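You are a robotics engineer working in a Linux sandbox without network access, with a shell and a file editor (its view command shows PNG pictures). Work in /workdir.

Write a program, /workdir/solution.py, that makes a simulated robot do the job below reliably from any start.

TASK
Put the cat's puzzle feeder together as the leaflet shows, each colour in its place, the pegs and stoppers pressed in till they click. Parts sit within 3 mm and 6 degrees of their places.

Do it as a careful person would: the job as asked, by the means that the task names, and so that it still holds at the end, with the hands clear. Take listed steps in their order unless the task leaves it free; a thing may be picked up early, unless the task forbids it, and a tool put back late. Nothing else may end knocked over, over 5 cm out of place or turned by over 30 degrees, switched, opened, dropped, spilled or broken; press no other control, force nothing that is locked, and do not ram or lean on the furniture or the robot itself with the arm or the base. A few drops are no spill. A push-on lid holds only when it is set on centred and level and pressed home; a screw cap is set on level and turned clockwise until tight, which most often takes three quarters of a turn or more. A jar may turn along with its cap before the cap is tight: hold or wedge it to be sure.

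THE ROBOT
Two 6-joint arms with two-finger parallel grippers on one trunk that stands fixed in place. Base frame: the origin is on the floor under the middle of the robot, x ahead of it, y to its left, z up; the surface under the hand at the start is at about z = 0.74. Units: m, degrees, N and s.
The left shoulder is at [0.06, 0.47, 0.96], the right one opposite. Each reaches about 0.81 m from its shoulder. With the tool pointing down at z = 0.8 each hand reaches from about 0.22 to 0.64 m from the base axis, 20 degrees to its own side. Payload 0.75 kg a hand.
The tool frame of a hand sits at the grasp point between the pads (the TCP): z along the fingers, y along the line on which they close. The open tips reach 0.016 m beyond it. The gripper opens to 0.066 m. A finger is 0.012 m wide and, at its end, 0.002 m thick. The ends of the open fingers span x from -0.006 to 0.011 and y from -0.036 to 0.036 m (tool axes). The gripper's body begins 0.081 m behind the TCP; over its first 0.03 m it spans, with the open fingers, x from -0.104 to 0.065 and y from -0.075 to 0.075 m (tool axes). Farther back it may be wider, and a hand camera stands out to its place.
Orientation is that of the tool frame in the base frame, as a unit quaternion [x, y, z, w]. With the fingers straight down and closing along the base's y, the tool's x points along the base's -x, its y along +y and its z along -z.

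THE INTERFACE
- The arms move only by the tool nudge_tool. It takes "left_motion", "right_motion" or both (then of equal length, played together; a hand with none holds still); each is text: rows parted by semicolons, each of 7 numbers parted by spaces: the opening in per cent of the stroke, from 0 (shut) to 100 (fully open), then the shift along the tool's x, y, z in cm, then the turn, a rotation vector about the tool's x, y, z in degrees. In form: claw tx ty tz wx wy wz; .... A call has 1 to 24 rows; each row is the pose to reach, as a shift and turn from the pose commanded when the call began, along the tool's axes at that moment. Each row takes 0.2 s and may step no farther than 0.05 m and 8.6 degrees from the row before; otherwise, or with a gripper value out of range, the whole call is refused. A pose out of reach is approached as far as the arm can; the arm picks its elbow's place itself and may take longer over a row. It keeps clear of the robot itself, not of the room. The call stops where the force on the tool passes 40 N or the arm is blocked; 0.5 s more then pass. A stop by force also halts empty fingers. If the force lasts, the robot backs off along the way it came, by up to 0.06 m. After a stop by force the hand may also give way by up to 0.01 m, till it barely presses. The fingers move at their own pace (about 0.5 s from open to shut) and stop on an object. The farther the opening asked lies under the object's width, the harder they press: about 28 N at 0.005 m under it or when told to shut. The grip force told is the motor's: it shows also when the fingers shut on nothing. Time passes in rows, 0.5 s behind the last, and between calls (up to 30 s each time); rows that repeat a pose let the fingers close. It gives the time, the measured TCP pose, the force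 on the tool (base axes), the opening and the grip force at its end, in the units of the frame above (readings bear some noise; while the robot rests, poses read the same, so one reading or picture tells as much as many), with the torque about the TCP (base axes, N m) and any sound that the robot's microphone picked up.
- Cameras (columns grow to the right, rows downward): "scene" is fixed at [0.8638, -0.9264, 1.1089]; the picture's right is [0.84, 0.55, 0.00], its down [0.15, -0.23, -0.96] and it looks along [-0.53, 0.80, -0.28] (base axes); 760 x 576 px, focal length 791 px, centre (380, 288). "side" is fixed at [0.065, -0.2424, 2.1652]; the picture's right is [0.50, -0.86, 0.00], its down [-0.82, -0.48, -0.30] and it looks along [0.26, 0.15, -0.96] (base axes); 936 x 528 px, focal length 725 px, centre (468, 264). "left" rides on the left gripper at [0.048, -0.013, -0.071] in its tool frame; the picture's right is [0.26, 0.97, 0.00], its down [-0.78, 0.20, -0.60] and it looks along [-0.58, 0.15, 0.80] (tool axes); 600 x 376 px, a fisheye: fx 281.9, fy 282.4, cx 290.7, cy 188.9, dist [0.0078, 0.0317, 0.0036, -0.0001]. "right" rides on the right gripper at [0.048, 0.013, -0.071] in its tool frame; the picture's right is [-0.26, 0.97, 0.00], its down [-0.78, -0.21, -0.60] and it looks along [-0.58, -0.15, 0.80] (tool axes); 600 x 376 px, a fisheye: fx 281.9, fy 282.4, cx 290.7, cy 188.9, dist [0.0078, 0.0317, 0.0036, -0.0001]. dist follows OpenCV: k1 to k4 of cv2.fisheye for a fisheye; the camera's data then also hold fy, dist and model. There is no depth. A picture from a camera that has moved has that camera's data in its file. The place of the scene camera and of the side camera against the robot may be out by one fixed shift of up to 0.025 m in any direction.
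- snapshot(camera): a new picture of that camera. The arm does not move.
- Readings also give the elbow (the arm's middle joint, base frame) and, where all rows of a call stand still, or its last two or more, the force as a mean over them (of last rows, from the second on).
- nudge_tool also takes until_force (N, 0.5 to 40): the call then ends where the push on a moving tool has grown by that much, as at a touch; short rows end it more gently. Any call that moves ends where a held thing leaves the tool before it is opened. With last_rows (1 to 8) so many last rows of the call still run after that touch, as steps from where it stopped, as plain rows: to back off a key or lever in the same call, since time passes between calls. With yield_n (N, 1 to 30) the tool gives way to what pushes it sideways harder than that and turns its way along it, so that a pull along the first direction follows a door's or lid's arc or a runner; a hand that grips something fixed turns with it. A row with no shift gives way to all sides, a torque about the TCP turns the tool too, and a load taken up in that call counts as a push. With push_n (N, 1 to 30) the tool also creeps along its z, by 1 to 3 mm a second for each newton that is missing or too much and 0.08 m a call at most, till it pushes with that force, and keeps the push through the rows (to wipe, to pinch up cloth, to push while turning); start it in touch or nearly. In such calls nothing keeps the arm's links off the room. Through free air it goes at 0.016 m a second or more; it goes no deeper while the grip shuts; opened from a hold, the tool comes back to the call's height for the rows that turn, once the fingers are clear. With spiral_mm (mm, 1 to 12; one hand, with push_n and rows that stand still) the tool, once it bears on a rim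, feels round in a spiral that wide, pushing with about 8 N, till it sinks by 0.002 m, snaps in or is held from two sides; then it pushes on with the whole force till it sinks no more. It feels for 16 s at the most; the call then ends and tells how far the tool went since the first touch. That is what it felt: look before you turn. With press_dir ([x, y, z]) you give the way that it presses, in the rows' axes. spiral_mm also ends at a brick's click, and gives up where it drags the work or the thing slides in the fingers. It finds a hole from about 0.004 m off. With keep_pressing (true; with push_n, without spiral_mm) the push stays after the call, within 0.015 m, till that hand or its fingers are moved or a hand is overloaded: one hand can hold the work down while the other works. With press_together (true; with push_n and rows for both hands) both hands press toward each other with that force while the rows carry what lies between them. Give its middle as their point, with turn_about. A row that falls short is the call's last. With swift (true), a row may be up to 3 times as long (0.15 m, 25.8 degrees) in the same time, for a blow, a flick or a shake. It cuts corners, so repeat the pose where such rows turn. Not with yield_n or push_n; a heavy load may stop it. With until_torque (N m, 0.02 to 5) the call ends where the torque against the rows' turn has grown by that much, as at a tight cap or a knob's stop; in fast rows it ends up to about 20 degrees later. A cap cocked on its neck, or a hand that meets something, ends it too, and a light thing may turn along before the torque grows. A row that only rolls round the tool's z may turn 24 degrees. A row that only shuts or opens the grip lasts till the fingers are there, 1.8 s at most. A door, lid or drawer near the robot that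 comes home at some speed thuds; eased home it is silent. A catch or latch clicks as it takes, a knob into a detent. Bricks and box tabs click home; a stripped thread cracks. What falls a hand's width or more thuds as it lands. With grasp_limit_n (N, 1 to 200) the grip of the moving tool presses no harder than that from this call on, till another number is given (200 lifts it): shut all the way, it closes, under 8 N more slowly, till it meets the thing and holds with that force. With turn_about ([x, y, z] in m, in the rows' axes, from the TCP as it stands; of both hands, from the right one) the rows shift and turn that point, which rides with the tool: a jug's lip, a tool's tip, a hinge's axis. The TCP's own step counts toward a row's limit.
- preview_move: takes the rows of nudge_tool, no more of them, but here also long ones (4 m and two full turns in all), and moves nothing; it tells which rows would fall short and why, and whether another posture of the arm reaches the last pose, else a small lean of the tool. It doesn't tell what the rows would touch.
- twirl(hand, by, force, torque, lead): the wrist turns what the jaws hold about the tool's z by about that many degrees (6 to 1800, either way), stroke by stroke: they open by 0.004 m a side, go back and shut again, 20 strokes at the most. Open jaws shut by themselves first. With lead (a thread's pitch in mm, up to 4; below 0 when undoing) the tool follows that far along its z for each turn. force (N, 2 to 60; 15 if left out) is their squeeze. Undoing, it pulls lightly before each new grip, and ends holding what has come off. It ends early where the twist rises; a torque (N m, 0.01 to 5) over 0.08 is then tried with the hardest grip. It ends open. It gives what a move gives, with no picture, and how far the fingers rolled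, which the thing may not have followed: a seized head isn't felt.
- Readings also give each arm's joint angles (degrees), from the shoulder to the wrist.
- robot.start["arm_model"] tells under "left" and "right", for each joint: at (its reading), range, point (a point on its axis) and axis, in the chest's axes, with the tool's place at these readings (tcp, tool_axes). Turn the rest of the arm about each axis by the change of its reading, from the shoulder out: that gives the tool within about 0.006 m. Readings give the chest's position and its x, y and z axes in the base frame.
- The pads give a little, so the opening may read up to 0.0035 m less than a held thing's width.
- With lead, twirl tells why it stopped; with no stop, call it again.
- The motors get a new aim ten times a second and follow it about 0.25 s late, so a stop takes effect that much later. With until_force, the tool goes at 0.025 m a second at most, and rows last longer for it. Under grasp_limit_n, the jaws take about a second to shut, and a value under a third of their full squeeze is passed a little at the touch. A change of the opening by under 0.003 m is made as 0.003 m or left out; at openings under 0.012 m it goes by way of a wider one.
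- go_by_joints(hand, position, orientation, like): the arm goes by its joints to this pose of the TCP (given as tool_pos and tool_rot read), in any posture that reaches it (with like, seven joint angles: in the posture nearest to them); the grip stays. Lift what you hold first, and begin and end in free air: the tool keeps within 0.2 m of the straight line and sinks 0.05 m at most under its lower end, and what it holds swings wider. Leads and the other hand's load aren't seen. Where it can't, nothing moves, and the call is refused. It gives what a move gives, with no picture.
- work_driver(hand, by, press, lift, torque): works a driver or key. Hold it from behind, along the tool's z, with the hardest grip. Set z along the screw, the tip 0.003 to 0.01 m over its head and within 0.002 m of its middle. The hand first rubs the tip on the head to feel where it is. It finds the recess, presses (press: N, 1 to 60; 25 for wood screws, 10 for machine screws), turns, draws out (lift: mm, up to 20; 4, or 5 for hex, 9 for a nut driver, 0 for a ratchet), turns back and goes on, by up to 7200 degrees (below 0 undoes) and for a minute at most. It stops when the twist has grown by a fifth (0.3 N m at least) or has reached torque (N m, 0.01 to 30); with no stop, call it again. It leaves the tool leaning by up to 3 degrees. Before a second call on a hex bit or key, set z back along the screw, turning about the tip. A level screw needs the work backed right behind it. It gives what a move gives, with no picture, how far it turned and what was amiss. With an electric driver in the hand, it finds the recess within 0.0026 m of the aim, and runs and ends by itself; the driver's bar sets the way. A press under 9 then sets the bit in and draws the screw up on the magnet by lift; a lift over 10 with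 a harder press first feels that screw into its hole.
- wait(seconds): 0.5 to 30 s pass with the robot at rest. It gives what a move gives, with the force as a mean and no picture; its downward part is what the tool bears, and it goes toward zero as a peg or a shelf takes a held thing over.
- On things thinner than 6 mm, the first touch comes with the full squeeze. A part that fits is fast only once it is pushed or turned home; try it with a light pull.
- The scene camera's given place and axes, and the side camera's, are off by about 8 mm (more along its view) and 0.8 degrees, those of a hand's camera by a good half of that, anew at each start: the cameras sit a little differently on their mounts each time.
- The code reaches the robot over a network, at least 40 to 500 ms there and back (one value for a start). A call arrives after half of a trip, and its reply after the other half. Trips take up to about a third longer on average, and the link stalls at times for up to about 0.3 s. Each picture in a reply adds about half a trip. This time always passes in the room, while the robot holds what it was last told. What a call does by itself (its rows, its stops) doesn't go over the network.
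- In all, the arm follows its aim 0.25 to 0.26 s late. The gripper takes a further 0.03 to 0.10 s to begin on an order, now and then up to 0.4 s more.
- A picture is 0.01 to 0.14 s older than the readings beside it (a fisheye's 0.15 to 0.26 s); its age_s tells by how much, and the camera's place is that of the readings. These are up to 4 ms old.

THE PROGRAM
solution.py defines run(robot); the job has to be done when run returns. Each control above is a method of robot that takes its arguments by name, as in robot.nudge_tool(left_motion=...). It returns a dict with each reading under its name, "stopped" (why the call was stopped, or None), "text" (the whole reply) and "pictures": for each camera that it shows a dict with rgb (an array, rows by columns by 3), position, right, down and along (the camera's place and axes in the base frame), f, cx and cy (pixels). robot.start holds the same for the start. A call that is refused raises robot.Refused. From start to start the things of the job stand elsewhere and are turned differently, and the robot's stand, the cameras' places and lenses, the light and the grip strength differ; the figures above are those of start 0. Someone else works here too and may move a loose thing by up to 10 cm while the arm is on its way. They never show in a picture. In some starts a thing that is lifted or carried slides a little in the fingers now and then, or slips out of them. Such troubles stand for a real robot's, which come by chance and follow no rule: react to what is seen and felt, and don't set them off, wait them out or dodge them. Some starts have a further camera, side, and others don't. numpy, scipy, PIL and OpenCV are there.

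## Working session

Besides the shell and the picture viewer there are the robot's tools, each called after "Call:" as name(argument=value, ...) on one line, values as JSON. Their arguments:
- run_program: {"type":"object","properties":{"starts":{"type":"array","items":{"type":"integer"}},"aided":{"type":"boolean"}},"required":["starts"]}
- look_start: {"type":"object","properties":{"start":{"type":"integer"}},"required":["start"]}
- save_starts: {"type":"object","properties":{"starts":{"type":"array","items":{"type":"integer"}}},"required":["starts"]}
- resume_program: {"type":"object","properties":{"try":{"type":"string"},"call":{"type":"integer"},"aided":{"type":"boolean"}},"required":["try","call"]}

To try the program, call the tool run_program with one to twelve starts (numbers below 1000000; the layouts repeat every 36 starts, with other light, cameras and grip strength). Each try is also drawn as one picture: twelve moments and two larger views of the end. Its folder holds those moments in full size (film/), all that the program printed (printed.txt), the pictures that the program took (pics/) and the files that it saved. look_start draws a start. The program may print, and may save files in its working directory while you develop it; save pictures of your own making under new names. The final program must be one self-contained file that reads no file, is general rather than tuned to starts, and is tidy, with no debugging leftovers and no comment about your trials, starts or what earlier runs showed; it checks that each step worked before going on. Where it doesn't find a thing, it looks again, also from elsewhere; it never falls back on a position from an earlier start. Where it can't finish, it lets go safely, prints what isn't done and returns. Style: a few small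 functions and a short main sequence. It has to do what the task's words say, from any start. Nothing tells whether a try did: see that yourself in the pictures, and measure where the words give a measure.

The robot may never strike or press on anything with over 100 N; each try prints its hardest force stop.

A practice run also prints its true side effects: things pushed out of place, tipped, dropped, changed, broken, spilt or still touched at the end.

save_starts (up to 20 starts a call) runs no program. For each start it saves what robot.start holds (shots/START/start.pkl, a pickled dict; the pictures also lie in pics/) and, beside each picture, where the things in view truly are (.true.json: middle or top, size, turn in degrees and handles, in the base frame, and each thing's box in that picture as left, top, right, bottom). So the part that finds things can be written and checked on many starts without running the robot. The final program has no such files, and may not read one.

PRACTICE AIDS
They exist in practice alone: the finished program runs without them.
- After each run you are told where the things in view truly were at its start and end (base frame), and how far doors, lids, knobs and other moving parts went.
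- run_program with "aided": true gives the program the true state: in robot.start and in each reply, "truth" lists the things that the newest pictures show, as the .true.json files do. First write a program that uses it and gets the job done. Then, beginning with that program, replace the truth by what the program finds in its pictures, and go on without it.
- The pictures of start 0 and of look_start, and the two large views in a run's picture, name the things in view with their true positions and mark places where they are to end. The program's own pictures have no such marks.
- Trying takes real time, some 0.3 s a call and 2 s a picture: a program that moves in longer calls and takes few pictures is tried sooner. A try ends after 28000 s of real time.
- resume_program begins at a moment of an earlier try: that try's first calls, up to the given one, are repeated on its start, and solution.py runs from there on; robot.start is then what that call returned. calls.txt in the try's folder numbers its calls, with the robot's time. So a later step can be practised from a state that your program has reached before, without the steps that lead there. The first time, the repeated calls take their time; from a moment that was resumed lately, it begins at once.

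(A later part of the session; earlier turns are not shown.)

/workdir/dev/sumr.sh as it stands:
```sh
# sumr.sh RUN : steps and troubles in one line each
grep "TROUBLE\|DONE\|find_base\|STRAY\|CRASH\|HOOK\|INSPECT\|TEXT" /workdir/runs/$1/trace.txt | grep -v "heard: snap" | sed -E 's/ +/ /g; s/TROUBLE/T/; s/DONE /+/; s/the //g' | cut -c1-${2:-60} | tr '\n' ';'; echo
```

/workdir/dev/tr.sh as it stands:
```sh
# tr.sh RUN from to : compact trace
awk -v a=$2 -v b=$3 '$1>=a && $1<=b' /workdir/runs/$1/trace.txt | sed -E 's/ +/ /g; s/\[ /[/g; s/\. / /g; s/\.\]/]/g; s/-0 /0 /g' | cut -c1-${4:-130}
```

Call:
run_program(starts=[460,447,454,467,433,434,455,451,437,452])

```text
start 460: the program ran to its end; ended at 2616 s after 1427 calls; force stops 0; side effects: none; picture: runs/024_start460/film.png
truly, at the start (base frame, m): puzzle feeder base middle [0.44, -0.109, 0.763], turned 175.0 degrees; wavy fence middle [0.363, -0.313, 0.771], turned -91.0 degrees; wavy fence middle [0.362, -0.359, 0.771], turned -91.0 degrees; wavy fence middle [0.362, -0.405, 0.771], turned -91.0 degrees; treat well middle [0.385, 0.315, 0.767], turned 22.0 degrees; treat well middle [0.477, 0.363, 0.762], turned 31.0 degrees; treat well middle [0.582, 0.122, 0.767], turned 16.0 degrees; knob cover middle [0.401, 0.226, 0.766], turned -91.0 degrees; knob cover middle [0.323, 0.229, 0.766], turned -124.0 degrees; knob cover middle [0.499, 0.075, 0.766], turned -28.0 degrees; forked post middle [0.482, 0.295, 0.794], turned -91.0 degrees; forked post middle [0.481, 0.235, 0.794], turned -91.0 degrees; treat drum middle [0.344, 0.127, 0.771], turned 177.0 degrees; tall peg middle [0.361, -0.257, 0.761], turned 0.0 degrees; short peg middle [0.487, -0.268, 0.761], turned 62.0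 degrees; tall peg middle [0.306, -0.338, 0.761], turned 17.0 degrees
truly, at the end (base frame, m): puzzle feeder base middle [0.439, -0.11, 0.763], turned 174.0 degrees; wavy fence middle [0.351, -0.049, 0.779], turned -6.0 degrees; wavy fence middle [0.313, -0.045, 0.779], turned -6.0 degrees; wavy fence middle [0.389, -0.053, 0.779], turned 174.0 degrees; treat well middle [0.385, 0.315, 0.767], turned 22.0 degrees; treat well middle [0.477, 0.365, 0.762], turned 31.0 degrees; treat well middle [0.582, 0.122, 0.767], turned 16.0 degrees; knob cover middle [0.401, 0.226, 0.766], turned -91.0 degrees; knob cover middle [0.323, 0.229, 0.766], turned -124.0 degrees; knob cover middle [0.499, 0.075, 0.766], turned -28.0 degrees; forked post middle [0.448, -0.172, 0.802], turned -6.0 degrees; forked post middle [0.567, -0.184, 0.802], turned -5.0 degrees; treat drum middle [0.507, -0.178, 0.824], turned 174.0 degrees; tall peg middle [0.348, -0.125, 0.793], turned 104.0 degrees; short peg middle [0.305, -0.12, 0.783], turned 111.0 degrees; tall peg middle [0.3, -0.166, 0.794], turned -64.0 degrees
OUT
po po ok dr ok st st ta ta ta sh sh sh fe fe fe | calls 1427 troubles 12 real 4502 cpu 469 MB 403

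start 447: the program ran to its end; ended at 1940 s after 1067 calls; force stops 0; side effects: none; picture: runs/024_start447/film.png
truly, at the start (base frame, m): puzzle feeder base middle [0.507, -0.034, 0.763], turned 73.0 degrees; wavy fence middle [0.42, -0.254, 0.771], turned -90.0 degrees; wavy fence middle [0.42, -0.3, 0.771], turned -90.0 degrees; wavy fence middle [0.42, -0.346, 0.771], turned -90.0 degrees; treat well middle [0.375, 0.365, 0.767], turned -90.0 degrees; treat well middle [0.357, 0.297, 0.767], turned -52.0 degrees; treat well middle [0.355, 0.202, 0.767], turned -141.0 degrees; knob cover middle [0.439, 0.274, 0.766], turned -72.0 degrees; knob cover middle [0.45, 0.205, 0.766], turned -90.0 degrees; knob cover middle [0.464, 0.428, 0.76], turned -126.0 degrees; forked post middle [0.53, 0.355, 0.794], turned -90.0 degrees; forked post middle [0.53, 0.295, 0.794], turned -90.0 degrees; treat drum middle [0.594, 0.391, 0.771], turned -85.0 degrees; tall peg middle [0.348, -0.271, 0.761], turned -63.0 degrees; short peg middle [0.433, -0.444, 0.749], turned -94.0 degrees; tall peg middle [0.631, -0.342, 0.761], turned 160.0 degrees
truly, at the end (base frame, m): puzzle feeder base middle [0.508, -0.034, 0.763], turned 73.0 degrees; wavy fence middle [0.42, -0.254, 0.771], turned -90.0 degrees; wavy fence middle [0.42, -0.3, 0.771], turned -90.0 degrees; wavy fence middle [0.42, -0.346, 0.771], turned -90.0 degrees; treat well middle [0.375, 0.365, 0.767], turned -90.0 degrees; treat well middle [0.357, 0.297, 0.767], turned -52.0 degrees; treat well middle [0.355, 0.202, 0.767], turned -141.0 degrees; knob cover middle [0.439, 0.274, 0.766], turned -72.0 degrees; knob cover middle [0.45, 0.205, 0.766], turned -90.0 degrees; knob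 cover middle [0.464, 0.43, 0.76], turned -126.0 degrees; forked post middle [0.419, -0.014, 0.785], turned -67.0 degrees; forked post middle [0.41, -0.147, 0.803], turned -107.0 degrees; treat drum middle [0.426, -0.088, 0.807], turned -105.0 degrees; tall peg middle [0.348, -0.271, 0.761], turned -63.0 degrees; short peg middle [0.433, -0.444, 0.749], turned -94.0 degrees; tall peg middle [0.631, -0.342, 0.761], turned 160.0 degrees
Stopped: it didn't stay in place. Not done: stopper, tall peg, short peg, fence, well, red cover, yellow cover, blue cover
po po ok dr ok | calls 1067 troubles 11 real 3400 cpu 111 MB 314

start 454: the program ran to its end; ended at 1716 s after 977 calls; force stops 0; side effects: none; picture: runs/024_start454/film.png
truly, at the start (base frame, m): puzzle feeder base middle [0.462, -0.099, 0.763], turned 80.0 degrees; wavy fence middle [0.37, -0.304, 0.771], turned -90.0 degrees; wavy fence middle [0.37, -0.35, 0.771], turned -90.0 degrees; wavy fence middle [0.37, -0.396, 0.771], turned -90.0 degrees; treat well middle [0.325, 0.315, 0.767], turned -90.0 degrees; treat well middle [0.325, 0.235, 0.767], turned -90.0 degrees; treat well middle [0.325, 0.155, 0.767], turned -90.0 degrees; knob cover middle [0.4, 0.235, 0.766], turned -90.0 degrees; knob cover middle [0.388, 0.172, 0.766], turned -179.0 degrees; knob cover middle [0.434, 0.352, 0.766], turned -8.0 degrees; forked post middle [0.48, 0.305, 0.794], turned -90.0 degrees; forked post middle [0.48, 0.245, 0.794], turned -90.0 degrees; treat drum middle [0.601, 0.332, 0.77], turned 11.0 degrees; tall peg middle [0.288, -0.044, 0.761], turned -49.0 degrees; short peg middle [0.591, -0.417, 0.761], turned -123.0 degrees; tall peg middle [0.451, -0.317, 0.761], turned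 -1.0 degrees
truly, at the end (base frame, m): puzzle feeder base middle [0.462, -0.099, 0.763], turned 80.0 degrees; wavy fence middle [0.522, -0.053, 0.779], turned 80.0 degrees; wavy fence middle [0.535, 0.022, 0.779], turned -100.0 degrees; wavy fence middle [0.529, -0.015, 0.779], turned 80.0 degrees; treat well middle [0.493, -0.231, 0.775], turned 11.0 degrees; treat well middle [0.504, -0.171, 0.775], turned -13.0 degrees; treat well middle [0.515, -0.11, 0.775], turned -83.0 degrees; knob cover middle [0.493, -0.231, 0.797], turned 9.0 degrees; knob cover middle [0.503, -0.171, 0.797], turned -128.0 degrees; knob cover middle [0.514, -0.111, 0.797], turned 116.0 degrees; forked post middle [0.4, -0.103, 0.802], turned -101.0 degrees; forked post middle [0.38, -0.221, 0.802], turned 80.0 degrees; treat drum middle [0.39, -0.163, 0.824], turned -100.0 degrees; tall peg middle [0.416, 0.044, 0.793], turned 55.0 degrees; short peg middle [0.461, 0.036, 0.783], turned -26.0 degrees; tall peg middle [0.401, -0.043, 0.793], turned -176.0 degrees
po po ok dr ok st st ta ta ta sh sh sh fe fe fe ok we we we ok re ye bl ok ok | calls 976 troubles 1 real 3043 cpu 134 MB 273

start 467: the program ran to its end; ended at 1135 s after 799 calls; force stops 0; side effects: none; picture: runs/024_start467/film.png
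truly, at the start (base frame, m): puzzle feeder base middle [0.49, 0.099, 0.763], turned 179.0 degrees; wavy fence middle [0.404, -0.221, 0.771], turned -90.0 degrees; wavy fence middle [0.404, -0.267, 0.771], turned -90.0 degrees; wavy fence middle [0.403, -0.313, 0.771], turned -90.0 degrees; treat well middle [0.363, 0.421, 0.767], turned -60.0 degrees; treat well middle [0.552, 0.452, 0.763], turned -129.0 degrees; treat well middle [0.361, 0.238, 0.767], turned -90.0 degrees; knob cover middle [0.436, 0.317, 0.766], turned -90.0 degrees; knob cover middle [0.436, 0.237, 0.766], turned -90.0 degrees; knob cover middle [0.471, 0.458, 0.76], turned 170.0 degrees; forked post middle [0.517, 0.387, 0.794], turned -90.0 degrees; forked post middle [0.516, 0.327, 0.794], turned -90.0 degrees; treat drum middle [0.627, 0.289, 0.771], turned 95.0 degrees; tall peg middle [0.479, -0.065, 0.761], turned 104.0 degrees; short peg middle [0.609, -0.299, 0.761], turned -165.0 degrees; tall peg middle [0.35, -0.382, 0.761], turned 26.0 degrees
truly, at the end (base frame, m): puzzle feeder base middle [0.49, 0.099, 0.763], turned 179.0 degrees; wavy fence middle [0.397, 0.152, 0.779], turned -1.0 degrees; wavy fence middle [0.359, 0.152, 0.779], turned 179.0 degrees; wavy fence middle [0.435, 0.151, 0.779], turned -1.0 degrees; treat well middle [0.493, 0.152, 0.775], turned 138.0 degrees; treat well middle [0.615, 0.151, 0.775], turned 86.0 degrees; treat well middle [0.554, 0.152, 0.775], turned 178.0 degrees; knob cover middle [0.615, 0.151, 0.797], turned 31.0 degrees; knob cover middle [0.554, 0.151, 0.797], turned 180.0 degrees; knob cover middle [0.494, 0.152, 0.797], turned 105.0 degrees; forked post middle [0.625, 0.037, 0.802], turned -1.0 degrees; forked post middle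 [0.504, 0.038, 0.802], turned -1.0 degrees; treat drum middle [0.566, 0.038, 0.824], turned 179.0 degrees; tall peg middle [0.356, 0.03, 0.794], turned -87.0 degrees; short peg middle [0.357, 0.076, 0.783], turned -106.0 degrees; tall peg middle [0.444, 0.029, 0.794], turned -100.0 degrees
po po ok dr ok st st ta ta ta sh sh sh fe fe fe ok we we we ok re ye bl ok ok | calls 799 troubles 2 real 2198 cpu 99 MB 272

start 433: the program ran to its end; ended at 2466 s after 1439 calls; force stops 0; side effects: none; picture: runs/024_start433/film.png
truly, at the start (base frame, m): puzzle feeder base middle [0.429, -0.02, 0.763], turned 80.0 degrees; wavy fence middle [0.364, -0.257, 0.771], turned -91.0 degrees; wavy fence middle [0.364, -0.303, 0.771], turned -91.0 degrees; wavy fence middle [0.363, -0.349, 0.771], turned -91.0 degrees; treat well middle [0.393, 0.385, 0.767], turned 74.0 degrees; treat well middle [0.315, 0.28, 0.767], turned 135.0 degrees; treat well middle [0.491, 0.242, 0.767], turned -162.0 degrees; knob cover middle [0.425, 0.315, 0.766], turned -158.0 degrees; knob cover middle [0.361, 0.209, 0.766], turned 1.0 degrees; knob cover middle [0.536, 0.358, 0.766], turned 169.0 degrees; forked post middle [0.484, 0.35, 0.794], turned -91.0 degrees; forked post middle [0.483, 0.29, 0.794], turned -91.0 degrees; treat drum middle [0.657, 0.319, 0.759], turned 86.0 degrees; tall peg middle [0.353, -0.22, 0.761], turned 99.0 degrees; short peg middle [0.43, -0.222, 0.761], turned 60.0 degrees; tall peg middle [0.6, -0.232, 0.757], turned -30.0 degrees
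truly, at the end (base frame, m): puzzle feeder base middle [0.429, -0.02, 0.763], turned 80.0 degrees; wavy fence middle [0.491, 0.026, 0.779], turned -100.0 degrees; wavy fence middle [0.503, 0.1, 0.779], turned -100.0 degrees; wavy fence middle [0.497, 0.063, 0.779], turned -100.0 degrees; treat well middle [0.472, -0.093, 0.775], turned 61.0 degrees; treat well middle [0.46, -0.153, 0.775], turned -139.0 degrees; treat well middle [0.482, -0.033, 0.775], turned -142.0 degrees; knob cover middle [0.46, -0.152, 0.797], turned -140.0 degrees; knob cover middle [0.472, -0.093, 0.797], turned 82.0 degrees; knob cover middle [0.482, -0.032, 0.797], turned 7.0 degrees; forked post middle [0.347, -0.143, 0.802], turned -99.0 degrees; forked post middle [0.367, -0.025, 0.802], turned 80.0 degrees; treat drum middle [0.357, -0.084, 0.824], turned 80.0 degrees; tall peg middle [0.384, 0.123, 0.793], turned -163.0 degrees; short peg middle [0.376, 0.079, 0.783], turned 106.0 degrees; tall peg middle [0.421, 0.071, 0.794], turned -163.0 degrees
OUT
po po ok dr ok st st ta ta ta sh sh sh fe fe fe REDO fe ok we we we ok re ye bl | calls 1439 troubles 4 real 4502 cpu 149 MB 276

start 434: the program ran to its end; ended at 1495 s after 1029 calls; force stops 2, the hardest at 46 N; side effects: none; picture: runs/024_start434/film.png
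truly, at the start (base frame, m): puzzle feeder base middle [0.417, -0.108, 0.763], turned -90.0 degrees; wavy fence middle [0.33, -0.351, 0.771], turned -90.0 degrees; wavy fence middle [0.33, -0.397, 0.771], turned -90.0 degrees; wavy fence middle [0.329, -0.443, 0.771], turned -90.0 degrees; treat well middle [0.275, 0.286, 0.767], turned -167.0 degrees; treat well middle [0.269, 0.11, 0.767], turned -16.0 degrees; treat well middle [0.265, -0.082, 0.767], turned 77.0 degrees; knob cover middle [0.394, 0.182, 0.766], turned 83.0 degrees; knob cover middle [0.375, 0.095, 0.766], turned 72.0 degrees; knob cover middle [0.445, 0.327, 0.76], turned 46.0 degrees; forked post middle [0.445, 0.257, 0.794], turned -90.0 degrees; forked post middle [0.445, 0.197, 0.794], turned -90.0 degrees; treat drum middle [0.52, 0.201, 0.777], turned -90.0 degrees; tall peg middle [0.5, -0.539, 0.757], turned -118.0 degrees; short peg middle [0.41, -0.436, 0.761], turned -17.0 degrees; tall peg middle [0.268, -0.453, 0.761], turned -12.0 degrees
truly, at the end (base frame, m): puzzle feeder base middle [0.417, -0.108, 0.763], turned -90.0 degrees; wavy fence middle [0.364, -0.239, 0.779], turned -90.0 degrees; wavy fence middle [0.365, -0.202, 0.779], turned -91.0 degrees; wavy fence middle [0.365, -0.163, 0.779], turned -90.0 degrees; treat well middle [0.363, -0.104, 0.775], turned -77.0 degrees; treat well middle [0.364, -0.043, 0.775], turned 71.0 degrees; treat well middle [0.364, 0.017, 0.775], turned -1.0 degrees; knob cover middle [0.364, 0.017, 0.797], turned -66.0 degrees; knob cover middle [0.364, -0.042, 0.797], turned 117.0 degrees; knob cover middle [0.363, -0.103, 0.797], turned -129.0 degrees; forked post middle [0.478, -0.093, 0.802], turned -90.0 degrees; forked post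 middle [0.479, 0.027, 0.802], turned 90.0 degrees; treat drum middle [0.478, -0.033, 0.824], turned -91.0 degrees; tall peg middle [0.487, -0.153, 0.794], turned -49.0 degrees; short peg middle [0.441, -0.153, 0.783], turned 123.0 degrees; tall peg middle [0.441, -0.197, 0.794], turned 149.0 degrees
po po ok dr REDO dr ok st st ta ta ta sh sh sh fe fe fe ok we we we ok re ye bl ok ok | calls 1028 troubles 4 real 2805 cpu 178 MB 308

start 455: the program ran to its end; ended at 1148 s after 793 calls; force stops 0; side effects: none; picture: runs/024_start455/film.png
truly, at the start (base frame, m): puzzle feeder base middle [0.448, -0.055, 0.763], turned -89.0 degrees; wavy fence middle [0.367, -0.3, 0.771], turned -89.0 degrees; wavy fence middle [0.368, -0.346, 0.771], turned -89.0 degrees; wavy fence middle [0.369, -0.392, 0.771], turned -89.0 degrees; treat well middle [0.312, 0.318, 0.767], turned -89.0 degrees; treat well middle [0.305, 0.25, 0.767], turned -28.0 degrees; treat well middle [0.391, 0.239, 0.767], turned -37.0 degrees; knob cover middle [0.302, -0.056, 0.766], turned 82.0 degrees; knob cover middle [0.39, 0.159, 0.766], turned -89.0 degrees; knob cover middle [0.408, 0.354, 0.766], turned 2.0 degrees; forked post middle [0.467, 0.31, 0.794], turned -89.0 degrees; forked post middle [0.468, 0.25, 0.794], turned -89.0 degrees; treat drum middle [0.575, 0.265, 0.771], turned -155.0 degrees; tall peg middle [0.317, -0.176, 0.761], turned -25.0 degrees; short peg middle [0.464, -0.509, 0.749], turned -86.0 degrees; tall peg middle [0.43, -0.407, 0.761], turned 179.0 degrees
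truly, at the end (base frame, m): puzzle feeder base middle [0.448, -0.055, 0.763], turned -89.0 degrees; wavy fence middle [0.397, -0.111, 0.779], turned -89.0 degrees; wavy fence middle [0.398, -0.15, 0.779], turned -89.0 degrees; wavy fence middle [0.398, -0.188, 0.779], turned -89.0 degrees; treat well middle [0.392, 0.069, 0.775], turned 18.0 degrees; treat well middle [0.393, 0.009, 0.775], turned 95.0 degrees; treat well middle [0.393, -0.053, 0.775], turned 26.0 degrees; knob cover middle [0.391, 0.07, 0.797], turned 98.0 degrees; knob cover middle [0.392, 0.009, 0.797], turned -35.0 degrees; knob cover middle [0.394, -0.052, 0.797], turned 147.0 degrees; forked post middle [0.508, -0.039, 0.802], turned -89.0 degrees; forked post middle [0.506, 0.081, 0.802], turned 91.0 degrees; treat drum middle [0.507, 0.02, 0.824], turned 91.0 degrees; tall peg middle [0.519, -0.099, 0.793], turned -27.0 degrees; short peg middle [0.473, -0.1, 0.783], turned -16.0 degrees; tall peg middle [0.52, -0.187, 0.793], turned -54.0 degrees
po po ok dr ok st st ta ta ta sh sh sh fe fe fe ok we we we ok re ye bl ok ok | calls 793 troubles 1 real 2325 cpu 124 MB 334

start 451: the program ran to its end; ended at 1360 s after 729 calls; force stops 0; side effects: none; picture: runs/024_start451/film.png
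truly, at the start (base frame, m): puzzle feeder base middle [0.456, -0.058, 0.763], turned -90.0 degrees; wavy fence middle [0.369, -0.301, 0.771], turned -90.0 degrees; wavy fence middle [0.369, -0.347, 0.771], turned -90.0 degrees; wavy fence middle [0.368, -0.393, 0.771], turned -90.0 degrees; treat well middle [0.33, 0.318, 0.767], turned -90.0 degrees; treat well middle [0.329, 0.238, 0.767], turned -90.0 degrees; treat well middle [0.328, 0.158, 0.767], turned -90.0 degrees; knob cover middle [0.613, 0.209, 0.761], turned 142.0 degrees; knob cover middle [0.398, 0.216, 0.766], turned -118.0 degrees; knob cover middle [0.462, 0.36, 0.766], turned 146.0 degrees; forked post middle [0.484, 0.307, 0.794], turned -90.0 degrees; forked post middle [0.484, 0.247, 0.794], turned -90.0 degrees; treat drum middle [0.574, 0.344, 0.771], turned -145.0 degrees; tall peg middle [0.307, -0.05, 0.761], turned 152.0 degrees; short peg middle [0.291, -0.383, 0.761], turned 166.0 degrees; tall peg middle [0.514, -0.462, 0.761], turned 76.0 degrees
truly, at the end (base frame, m): puzzle feeder base middle [0.456, -0.058, 0.763], turned -90.0 degrees; wavy fence middle [0.403, -0.114, 0.779], turned 90.0 degrees; wavy fence middle [0.403, -0.19, 0.779], turned -91.0 degrees; wavy fence middle [0.404, -0.152, 0.779], turned -90.0 degrees; treat well middle [0.403, -0.055, 0.775], turned 11.0 degrees; treat well middle [0.404, 0.068, 0.775], turned 44.0 degrees; treat well middle [0.402, 0.006, 0.775], turned 36.0 degrees; knob cover middle [0.404, 0.068, 0.797], turned 43.0 degrees; knob cover middle [0.402, 0.007, 0.797], turned 50.0 degrees; knob cover middle [0.402, -0.055, 0.797], turned -20.0 degrees; forked post middle [0.517, 0.076, 0.802], turned -90.0 degrees; forked post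 middle [0.516, -0.044, 0.802], turned -90.0 degrees; treat drum middle [0.517, 0.016, 0.824], turned 90.0 degrees; tall peg middle [0.526, -0.104, 0.793], turned -47.0 degrees; short peg middle [0.48, -0.103, 0.783], turned -170.0 degrees; tall peg middle [0.525, -0.192, 0.793], turned -116.0 degrees
po po ok dr ok st st ta ta ta sh sh sh fe fe fe ok we we we ok re ye bl ok ok | calls 729 troubles 0 real 2550 cpu 90 MB 307

start 437: the program ran to its end; ended at 1602 s after 930 calls; force stops 0; side effects: none; picture: runs/024_start437/film.png
truly, at the start (base frame, m): puzzle feeder base middle [0.451, -0.092, 0.763], turned 114.0 degrees; wavy fence middle [0.368, -0.308, 0.771], turned -92.0 degrees; wavy fence middle [0.366, -0.354, 0.771], turned -92.0 degrees; wavy fence middle [0.365, -0.4, 0.771], turned -92.0 degrees; treat well middle [0.332, 0.305, 0.767], turned 87.0 degrees; treat well middle [0.338, 0.232, 0.767], turned -92.0 degrees; treat well middle [0.336, 0.152, 0.767], turned -92.0 degrees; knob cover middle [0.402, 0.219, 0.766], turned 75.0 degrees; knob cover middle [0.411, 0.15, 0.766], turned -92.0 degrees; knob cover middle [0.433, 0.329, 0.766], turned 172.0 degrees; forked post middle [0.495, 0.298, 0.794], turned -92.0 degrees; forked post middle [0.493, 0.238, 0.794], turned -92.0 degrees; treat drum middle [0.569, 0.276, 0.777], turned -90.0 degrees; tall peg middle [0.308, -0.333, 0.761], turned -2.0 degrees; short peg middle [0.419, -0.483, 0.761], turned 113.0 degrees; tall peg middle [0.296, -0.437, 0.761], turned 84.0 degrees
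truly, at the end (base frame, m): puzzle feeder base middle [0.451, -0.092, 0.763], turned 114.0 degrees; wavy fence middle [0.445, 0.05, 0.779], turned -66.0 degrees; wavy fence middle [0.475, -0.02, 0.779], turned 114.0 degrees; wavy fence middle [0.46, 0.015, 0.779], turned 114.0 degrees; treat well middle [0.55, -0.184, 0.775], turned -180.0 degrees; treat well middle [0.527, -0.129, 0.775], turned 14.0 degrees; treat well middle [0.501, -0.073, 0.775], turned -40.0 degrees; knob cover middle [0.55, -0.184, 0.797], turned 121.0 degrees; knob cover middle [0.527, -0.13, 0.797], turned -23.0 degrees; knob cover middle [0.501, -0.073, 0.797], turned 32.0 degrees; forked post middle [0.402, -0.131, 0.802], turned -66.0 degrees; forked post middle [0.451, -0.24, 0.802], turned 114.0 degrees; treat drum middle [0.427, -0.185, 0.824], turned 114.0 degrees; tall peg middle [0.369, -0.08, 0.793], turned 162.0 degrees; short peg middle [0.375, 0.019, 0.782], turned -92.0 degrees; tall peg middle [0.393, -0.021, 0.794], turned 161.0 degrees
po po ok dr ok st st ta ta ta sh sh sh fe fe fe ok we we we ok re ye bl ok ok | calls 929 troubles 1 real 3003 cpu 130 MB 279

start 452: the program ran to its end; ended at 1465 s after 870 calls; force stops 0; side effects: none; picture: runs/024_start452/film.png
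truly, at the start (base frame, m): puzzle feeder base middle [0.357, -0.149, 0.763], turned 101.0 degrees; wavy fence middle [0.32, -0.354, 0.771], turned -90.0 degrees; wavy fence middle [0.32, -0.4, 0.771], turned -90.0 degrees; wavy fence middle [0.32, -0.446, 0.771], turned -90.0 degrees; treat well middle [0.275, 0.265, 0.767], turned -90.0 degrees; treat well middle [0.275, 0.185, 0.767], turned -90.0 degrees; treat well middle [0.275, 0.105, 0.767], turned -90.0 degrees; knob cover middle [0.35, 0.185, 0.766], turned -90.0 degrees; knob cover middle [0.373, 0.078, 0.766], turned 18.0 degrees; knob cover middle [0.349, 0.322, 0.761], turned 128.0 degrees; forked post middle [0.43, 0.255, 0.794], turned -90.0 degrees; forked post middle [0.43, 0.195, 0.794], turned -90.0 degrees; treat drum middle [0.469, 0.213, 0.771], turned -90.0 degrees; tall peg middle [0.259, -0.408, 0.761], turned -21.0 degrees; short peg middle [0.345, -0.493, 0.761], turned -57.0 degrees; tall peg middle [0.539, -0.41, 0.761], turned -1.0 degrees
truly, at the end (base frame, m): puzzle feeder base middle [0.357, -0.149, 0.763], turned 101.0 degrees; wavy fence middle [0.398, -0.085, 0.779], turned -79.0 degrees; wavy fence middle [0.391, -0.047, 0.779], turned 100.0 degrees; wavy fence middle [0.384, -0.01, 0.779], turned 100.0 degrees; treat well middle [0.433, -0.263, 0.775], turned 83.0 degrees; treat well middle [0.421, -0.202, 0.775], turned -68.0 degrees; treat well middle [0.41, -0.142, 0.775], turned -87.0 degrees; knob cover middle [0.433, -0.263, 0.797], turned -51.0 degrees; knob cover middle [0.421, -0.201, 0.797], turned -125.0 degrees; knob cover middle [0.41, -0.142, 0.797], turned -43.0 degrees; forked post middle [0.3, -0.175, 0.802], turned -80.0 degrees; forked post middle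 [0.322, -0.293, 0.802], turned 100.0 degrees; treat drum middle [0.311, -0.235, 0.824], turned 100.0 degrees; tall peg middle [0.28, -0.118, 0.794], turned 24.0 degrees; short peg middle [0.325, -0.109, 0.783], turned -3.0 degrees; tall peg middle [0.264, -0.031, 0.794], turned -63.0 degrees
po po ok dr ok st st ta ta ta sh sh sh fe fe fe ok we we we ok re ye bl ok ok | calls 866 troubles 0 real 2675 cpu 123 MB 281
```

```bash
cd /workdir/dev; for r in 447 460 433 434 454 467 437; do echo "== $r"; sh sumr.sh 024_start$r 44 | sed -E 's/[0-9]+ TEXT (left|right) tool went[^;]*;/seek;/g' | cut -c1-1500; done
```

```text
== 447
 77 +post 33; 106 T post lies otherwise; 138 +post 61; 138 INSPECT post; 175 +drum 31; 175 INSPECT drum; seek; seek; seek; 279 T stopper won't go in; 302 T stopper lies otherwise; 359 T stopper isn't where it was; 570 T arm fell short; 817 T stopper isn't where it was; 882 T stopper isn't where it was; 920 T stopper isn't where it was; 960 T stopper isn't where it was;1019 T stopper isn't where it was;1065 T it didn't stay in place;
== 460
 67 T stopper isn't where it was; 131 T post isn't where it was; 165 T post isn't where it was; 252 T no post was found; 337 T no post was found; 413 T no post was found; 503 T post lies otherwise; 541 +post 440; 602 +post 61; 602 INSPECT post; 632 +drum 25; 632 INSPECT drum; 645 T stopper isn't where it was; 735 +stopper 99; 815 T stopper isn't where it was; 913 T stopper lies otherwise; 919 T stopper lies otherwise; 925 T stopper lies otherwise;1035 +stopper 300;1105 +tall peg 70;1156 +tall peg 51;1184 +tall peg 28;1234 +short peg 50;1291 +short peg 57;1349 +short peg 58;1374 +fence 25;1399 +fence 25;1424 +fence 25;1424 INSPECT fence;
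== 433
 70 +post 26; 117 +post 47; 117 INSPECT post; 148 +drum 25; 148 INSPECT drum; 254 +stopper 100; 285 T stopper lies otherwise; 423 T stopper won't go in; 539 T stopper won't go in; seek; seek; seek; 628 T stopper won't go in; 672 +stopper 418; 722 +tall peg 50; 772 +tall peg 50; 801 +tall peg 29; 829 +short peg 28; 872 +short peg 43; 924 +short peg 52;1009 +fence 85;1125 +fence 116;1177 +fence 52;1177 INSPECT fence;1210 +fence 25;1210 INSPECT fence;1241 +well 26;1288 +well 47;1336 +well 48;1336 INSPECT well;1386 +red cover 46;1410 +yellow cover 24;1435 +blue cover 25;1435 INSPECT red cover;
== 434
 77 +post 27; 127 +post 50; 127 INSPECT post; 160 +drum 26; 160 INSPECT drum; 196 +drum 25; 196 INSPECT drum; 212 T fingers missed stopper; 269 +stopper 67; 393 T stopper isn't where it was; 503 +stopper 234; 533 +tall peg 30; 561 +tall peg 28; 609 +tall peg 48; 672 +short peg 63; 706 +short peg 34; 714 TEXT stopped in row 1 (right hand): for; 716 T stopped in row 1 (right hand): force ; 725 TEXT stopped in row 1 (right hand): for; 727 T stopped in row 1 (right hand): force ; 780 +short peg 74; 809 +fence 29; 834 +fence 25; 859 +fence 25; 859 INSPECT fence; 888 +well 25; 914 +well 26; 939 +well 25; 939 INSPECT well; 969 +red cover 26; 992 +yellow cover 23;1017 +blue cover 25;1017 INSPECT red cover;1021 INSPECT fence;
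== 454
 69 +post 26; 117 +post 48; 117 INSPECT post; 148 +drum 26; 148 INSPECT drum; 282 +stopper 121; 329 +stopper 47; 356 +tall peg 27; 403 +tall peg 47; 412 T something is in fingers' way; 465 +tall peg 62; 506 +short peg 41; 556 +short peg 50; 586 +short peg 30; 644 +fence 58; 685 +fence 41; 712 +fence 27; 712 INSPECT fence; 747 +well 26; 794 +well 47; 841 +well 47; 841 INSPECT well; 890 +red cover 45; 916 +yellow cover 26; 964 +blue cover 48; 964 INSPECT red cover; 969 INSPECT fence;
== 467
 seek; 92 +post 48; 119 +post 27; 119 INSPECT post; 148 +drum 25; 148 INSPECT drum; 162 T stopper lies otherwise; 168 T stopper lies otherwise; 224 +stopper 68; 255 +stopper 31; 286 +tall peg 31; 336 +tall peg 50; 388 +tall peg 52; 417 +short peg 29; 468 +short peg 51; 524 +short peg 56; 562 +fence 38; 601 +fence 39; 627 +fence 26; 627 INSPECT fence; 663 +well 26; 689 +well 26; 715 +well 26; 715 INSPECT well; 743 +red cover 24; 766 +yellow cover 23; 789 +blue cover 23; 789 INSPECT red cover; 793 INSPECT fence;
== 437
 68 +post 25; 121 +post 53; 121 INSPECT post; 180 +drum 53; 180 INSPECT drum; 279 +stopper 93; 331 +stopper 52; 360 +tall peg 29; 389 +tall peg 29; 418 +tall peg 29; 473 +short peg 55; 533 +short peg 60; 542 T fingers missed short peg; 601 +short peg 68; 628 +fence 27; 655 +fence 27; 680 +fence 25; 680 INSPECT fence; 715 +well 29; 764 +well 49; 813 +well 49; 813 INSPECT well; 866 +red cover 48; 890 +yellow cover 24; 917 +blue cover 27; 917 INSPECT red cover; 922 INSPECT fence;
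```

```bash
cd /workdir/dev; sh tr.sh 024_start447 175 640 150 | grep -v " at \[" | cut -c1-135
```

```text
 175 slant left 38 deg heading 4
 175 recheck 0.83 [1.8 1 ]
 175 DONE drum 31
 175 INSPECT drum
 178 slant right 40 deg heading 161
 181 slant left 39 deg heading 4
 181 recheck 0.82 [1.8 0.9]
 181 ===== stopper [-15 60 93]
 181 plan stopper [-264.6 160.7 -1.3] up [0 1 0] left w26 o42 lean -20 c0.8 doubt 0.0 (False,)
 183 recheck 0.83 [0.7 0.7]
 188 closed w27.0 miss [-0.8 0.4 0.6 0.1 -0.3 0.1]
 190 grip 53/73 w27.0 [0.1 0 0.1 0 -0.3 0.1] slid 0.00 reg 86/91
 190 place spot [-481 -130 -1.3] cost 0.3 rest 7.8 lean -20 q [-2 31 110 4 59 -2]
 193 grip 70/74 w27.0 [0 0 -0.1 0.1 0 0 ] slid 0.00 reg 31/31
 199 let_go w27.0
 202 recheck 0.80 [1.6 0.2]
 202 plan stopper [-480.4 -128.5 -1.3] up [0 1 -0] left w14 o30 lean 50 c0.0 doubt 0.0 (False,)
 204 recheck 0.76 [3.7 1.3]
 209 closed w13.2 miss [1 1.2 -0.1 -0.1 0.1 0.1]
 211 grip 20/40 w13.2 [-2.1 0 3.9 0 15 0 ] slid 0.23 reg 111/127
 211 place GOAL [21 -60.2 93 ] cost 0.5 rest 3.0 lean -25 q [56 49 53 -15 61 -135]
 214 grip 14/28 w13.2 [1.1 0 -3.3 0 -9.3 0.1] slid 0.32 reg 354/355
 217 grip 32/35 w13.2 [0.1 0 -0.1 0 -0.1 0 ] slid -0.01 reg 412/414
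 224 grip 29/33 w12.9 [0 0 0 0 0 -0] slid -0.01 reg 410/412
 231 grip 29/33 w12.9 [0 0 0 0 0 0] slid 0.00 reg 422/423
 238 grip 30/33 w12.9 [0 0 0 0 0 -0] slid -0.02 reg 418/419
 242 seek
 243 TEXT the left tool went since the first touch: [-0.0037, 0.0022, -0.0006]
 248 grip 30/33 w12.9 [0 0 0 0 0 0] slid -0.03 reg 419/420
 255 grip 29/33 w12.9 [0 0 0 0 0 0] slid -0.01 reg 425/427
 259 seek
 260 TEXT the left tool went since the first touch: [0.0012, -0.0012, 0.0001]
 265 grip 30/33 w12.9 [0 0 0 0 0 0] slid -0.02 reg 423/424
 272 grip 29/33 w12.9 [0 0 0 0 0 -0] slid 0.00 reg 423/424
 276 seek
 277 TEXT the left tool went since the first touch: [0.0006, -0.0016, 0.0001]
 279 TROUBLE the stopper won't go in
 279 recover
 281 grip 28/33 w12.9 [0 0 0 0 0 0] slid 0.00 reg 469/471
 281 place spot [60 -81 32.7] cost 2.0 rest 8.4 lean 56 q [70 64 51 -59 62 100]
 281 ROUTE gap -16.9 at 34/36 ends 22.9 -10.3
 284 grip 27/33 w12.9 [-0.1 0 0 0 0.1 0 ] slid 0.00 reg 185/198
 290 let_go w12.9
 293 recheck 0.72 [4.3 8.1]
 293 plan stopper [59.5 -78 36.4] up [0 1 0.1] left w14 o30 lean 62 c0.0 doubt 0.4 (False,)
 295 recheck 0.72 [4.6 36.1]
 302 recheck 0.09 [11.3 107.4]
 302 TROUBLE the stopper lies otherwise
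 302 recover
 302 plan stopper [60.1 -82.5 37.2] up [0 0.9 -0.5] right w14 o30 lean 58 c0.0 doubt 0.8 (False,)
 304 recheck 0.68 [2.9 8.6]
 309 closed w12.9 miss [0.1 1 -0.1 -0.1 0.1 0.1]
 311 grip 6/44 w12.9 [-5.1 0 -2.3 0 39 0 ] slid 0.52 reg 226/233
 311 place GOAL [21.6 -59.8 93 ] cost 1.2 rest 3.0 lean -21 q [56 48 55 -21 71 -102]
 311 ROUTE gap -17.5 at 1/36 ends -17.0 25.0
 314 grip 1/27 w12.9 [-0.1 0 -0.1 0 0 0 ] slid 0.43 reg 404/423
 317 grip 1/26 w12.9 [0.2 0 0.1 0 0 0 ] slid 0.40 reg 386/400
 327 let_go w12.9
 330 recheck 0.31 [3.3 4.1]
 332 slant right 41 deg heading 162
 335 slant left 39 deg heading 6
 335 recheck 0.09 [12.2 3.9]
 335 push_home
 351 plan stopper [24.9 -60.2 92.2] up [-0.1 0 1 ] right w21 o37 lean 6 c0.0 doubt 0.8 (False,)
 354 recheck 0.28 [3.8 1.3]
 356 slant right 41 deg heading 162
 359 slant left 39 deg heading 4
 359 recheck 0.13 [7.1 0.5]
 359 TROUBLE the stopper isn't where it was
 359 recover
 364 survey 4 fe83 fe82 fe80 re83 ye87 bl76 ta90 ta80 sh85 sh77 sh75 we93 we93 we69 st74 ta68 st55 missing [] hints 0
 368 recheck 0.65 [13.1 176.4]
 368 plan stopper [29.4 -24 22.9] up [0 -0.1 1 ] left w21 o29 lean -38 c0.0 doubt 1.2 (False,)
 371 recheck 0.69 [0.4 3 ]
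 376 closed w21.0 miss [-1.6 -1.2 -0.2 0 -0.3 0.1]
 378 grip 29/52 w21.0 [-0.2 0 0 0 0.1 0 ] slid 0.05 reg 188/188
 378 place GOAL [21.4 -60 93 ] cost 2.4 rest 0.0 lean -40 q [39 52 54 44 64 96]
 378 ROUTE gap 4.0 at 0/36 ends 4.0 25.0
 380 grip 30/51 w21.0 [0 0 0 0 0 -0] slid -0.29 reg 260/260
 383 grip 34/51 w21.0 [0 0 0 0 0 -0] slid 0.05 reg 241/241
 419 let_go w21.0
 422 recheck 0.64 [1.5 0.2]
 422 push_home
 438 plan stopper [21 -58.6 92 ] up [0 0 1] right w21 o37 lean -20 c0.0 doubt 1.2 (False,)
 440 recheck 0.73 [4 2.9]
 445 closed w21.0 miss [-0.8 -0.2 1.1 0 -0.4 -0.1]
 447 grip 27/51 w21.0 [-2.3 0 1.6 0.1 -6.5 -0.1] slid 0.23 reg 308/310
 447 place GOAL [21.5 -60.2 93 ] cost 1.1 rest 0.0 lean -26 q [44 35 80 18 42 140]
 449 grip 24/31 w21.0 [0.1 0 0 0 0 -0.1] slid 0.00 reg 333/334
 452 grip 24/31 w21.0 [0 0 0 0 0 0] slid 0.00 reg 329/330
 488 let_go w21.0
 491 recheck 0.75 [1.8 5.7]
 491 push_home
 506 plan stopper [22.8 -59.8 93 ] up [0 -0.1 1 ] right w21 o37 lean 6 c0.0 doubt 1.2 (False,)
 509 recheck 0.33 [1.8 5.7]
 511 slant right 40 deg heading 162
 514 slant left 39 deg heading 4
 514 recheck 0.62 [3.2 2.6]
 522 closed w21.0 miss [0 0.9 0.8 0.1 0 0 ]
 524 grip 25/60 w21.0 [-0.6 0 -0.3 -0.1 0 0.1] slid 0.09 reg 342/352
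 524 place GOAL [21.5 -60 93 ] cost 1.9 rest 0.0 lean 0 q [49 55 39 0 85 155]
 527 grip 25/61 w21.0 [-0.1 0 0 0 1.4 0 ] slid 0.13 reg 291/300
 530 grip 29/62 w21.0 [0 0 0 0 0.1 0 ] slid 0.10 reg 293/301
 566 let_go w21.0
 570 TROUBLE the arm fell short
 570 recover
 570 plan stopper [21.4 -60 92 ] up [0 0 1] right w21 o37 lean -10 c0.0 doubt 1.6 (False,)
 572 recheck 0.61 [0.8 0.4]
 577 closed w21.0 miss [-0.3 -0.2 1.3 0.1 -0.2 -0.2]
 579 grip 36/60 w21.0 [-0.1 0 0 0 0.1 0 ] slid 0.00 reg 293/304
 579 place GOAL [21.4 -60 93 ] cost 1.5 rest 0.0 lean -10 q [47 45 59 5 67 152]
 581 grip 37/60 w21.0 [0 0 0 -0.1 0 0 ] slid 0.02 reg 301/308
 584 grip 39/60 w21.0 [0 0 0 0.1 0.1 0 ] slid 0.01 reg 302/308
 620 let_go w21.0
 623 recheck 0.58 [1.6 0.2]
 623 push_home
 638 plan stopper [20.2 -61 92 ] up [0 0 1] right w21 o37 lean -10 c0.0 doubt 1.6 (False,)
 640 recheck 0.64 [4 3.5]
```

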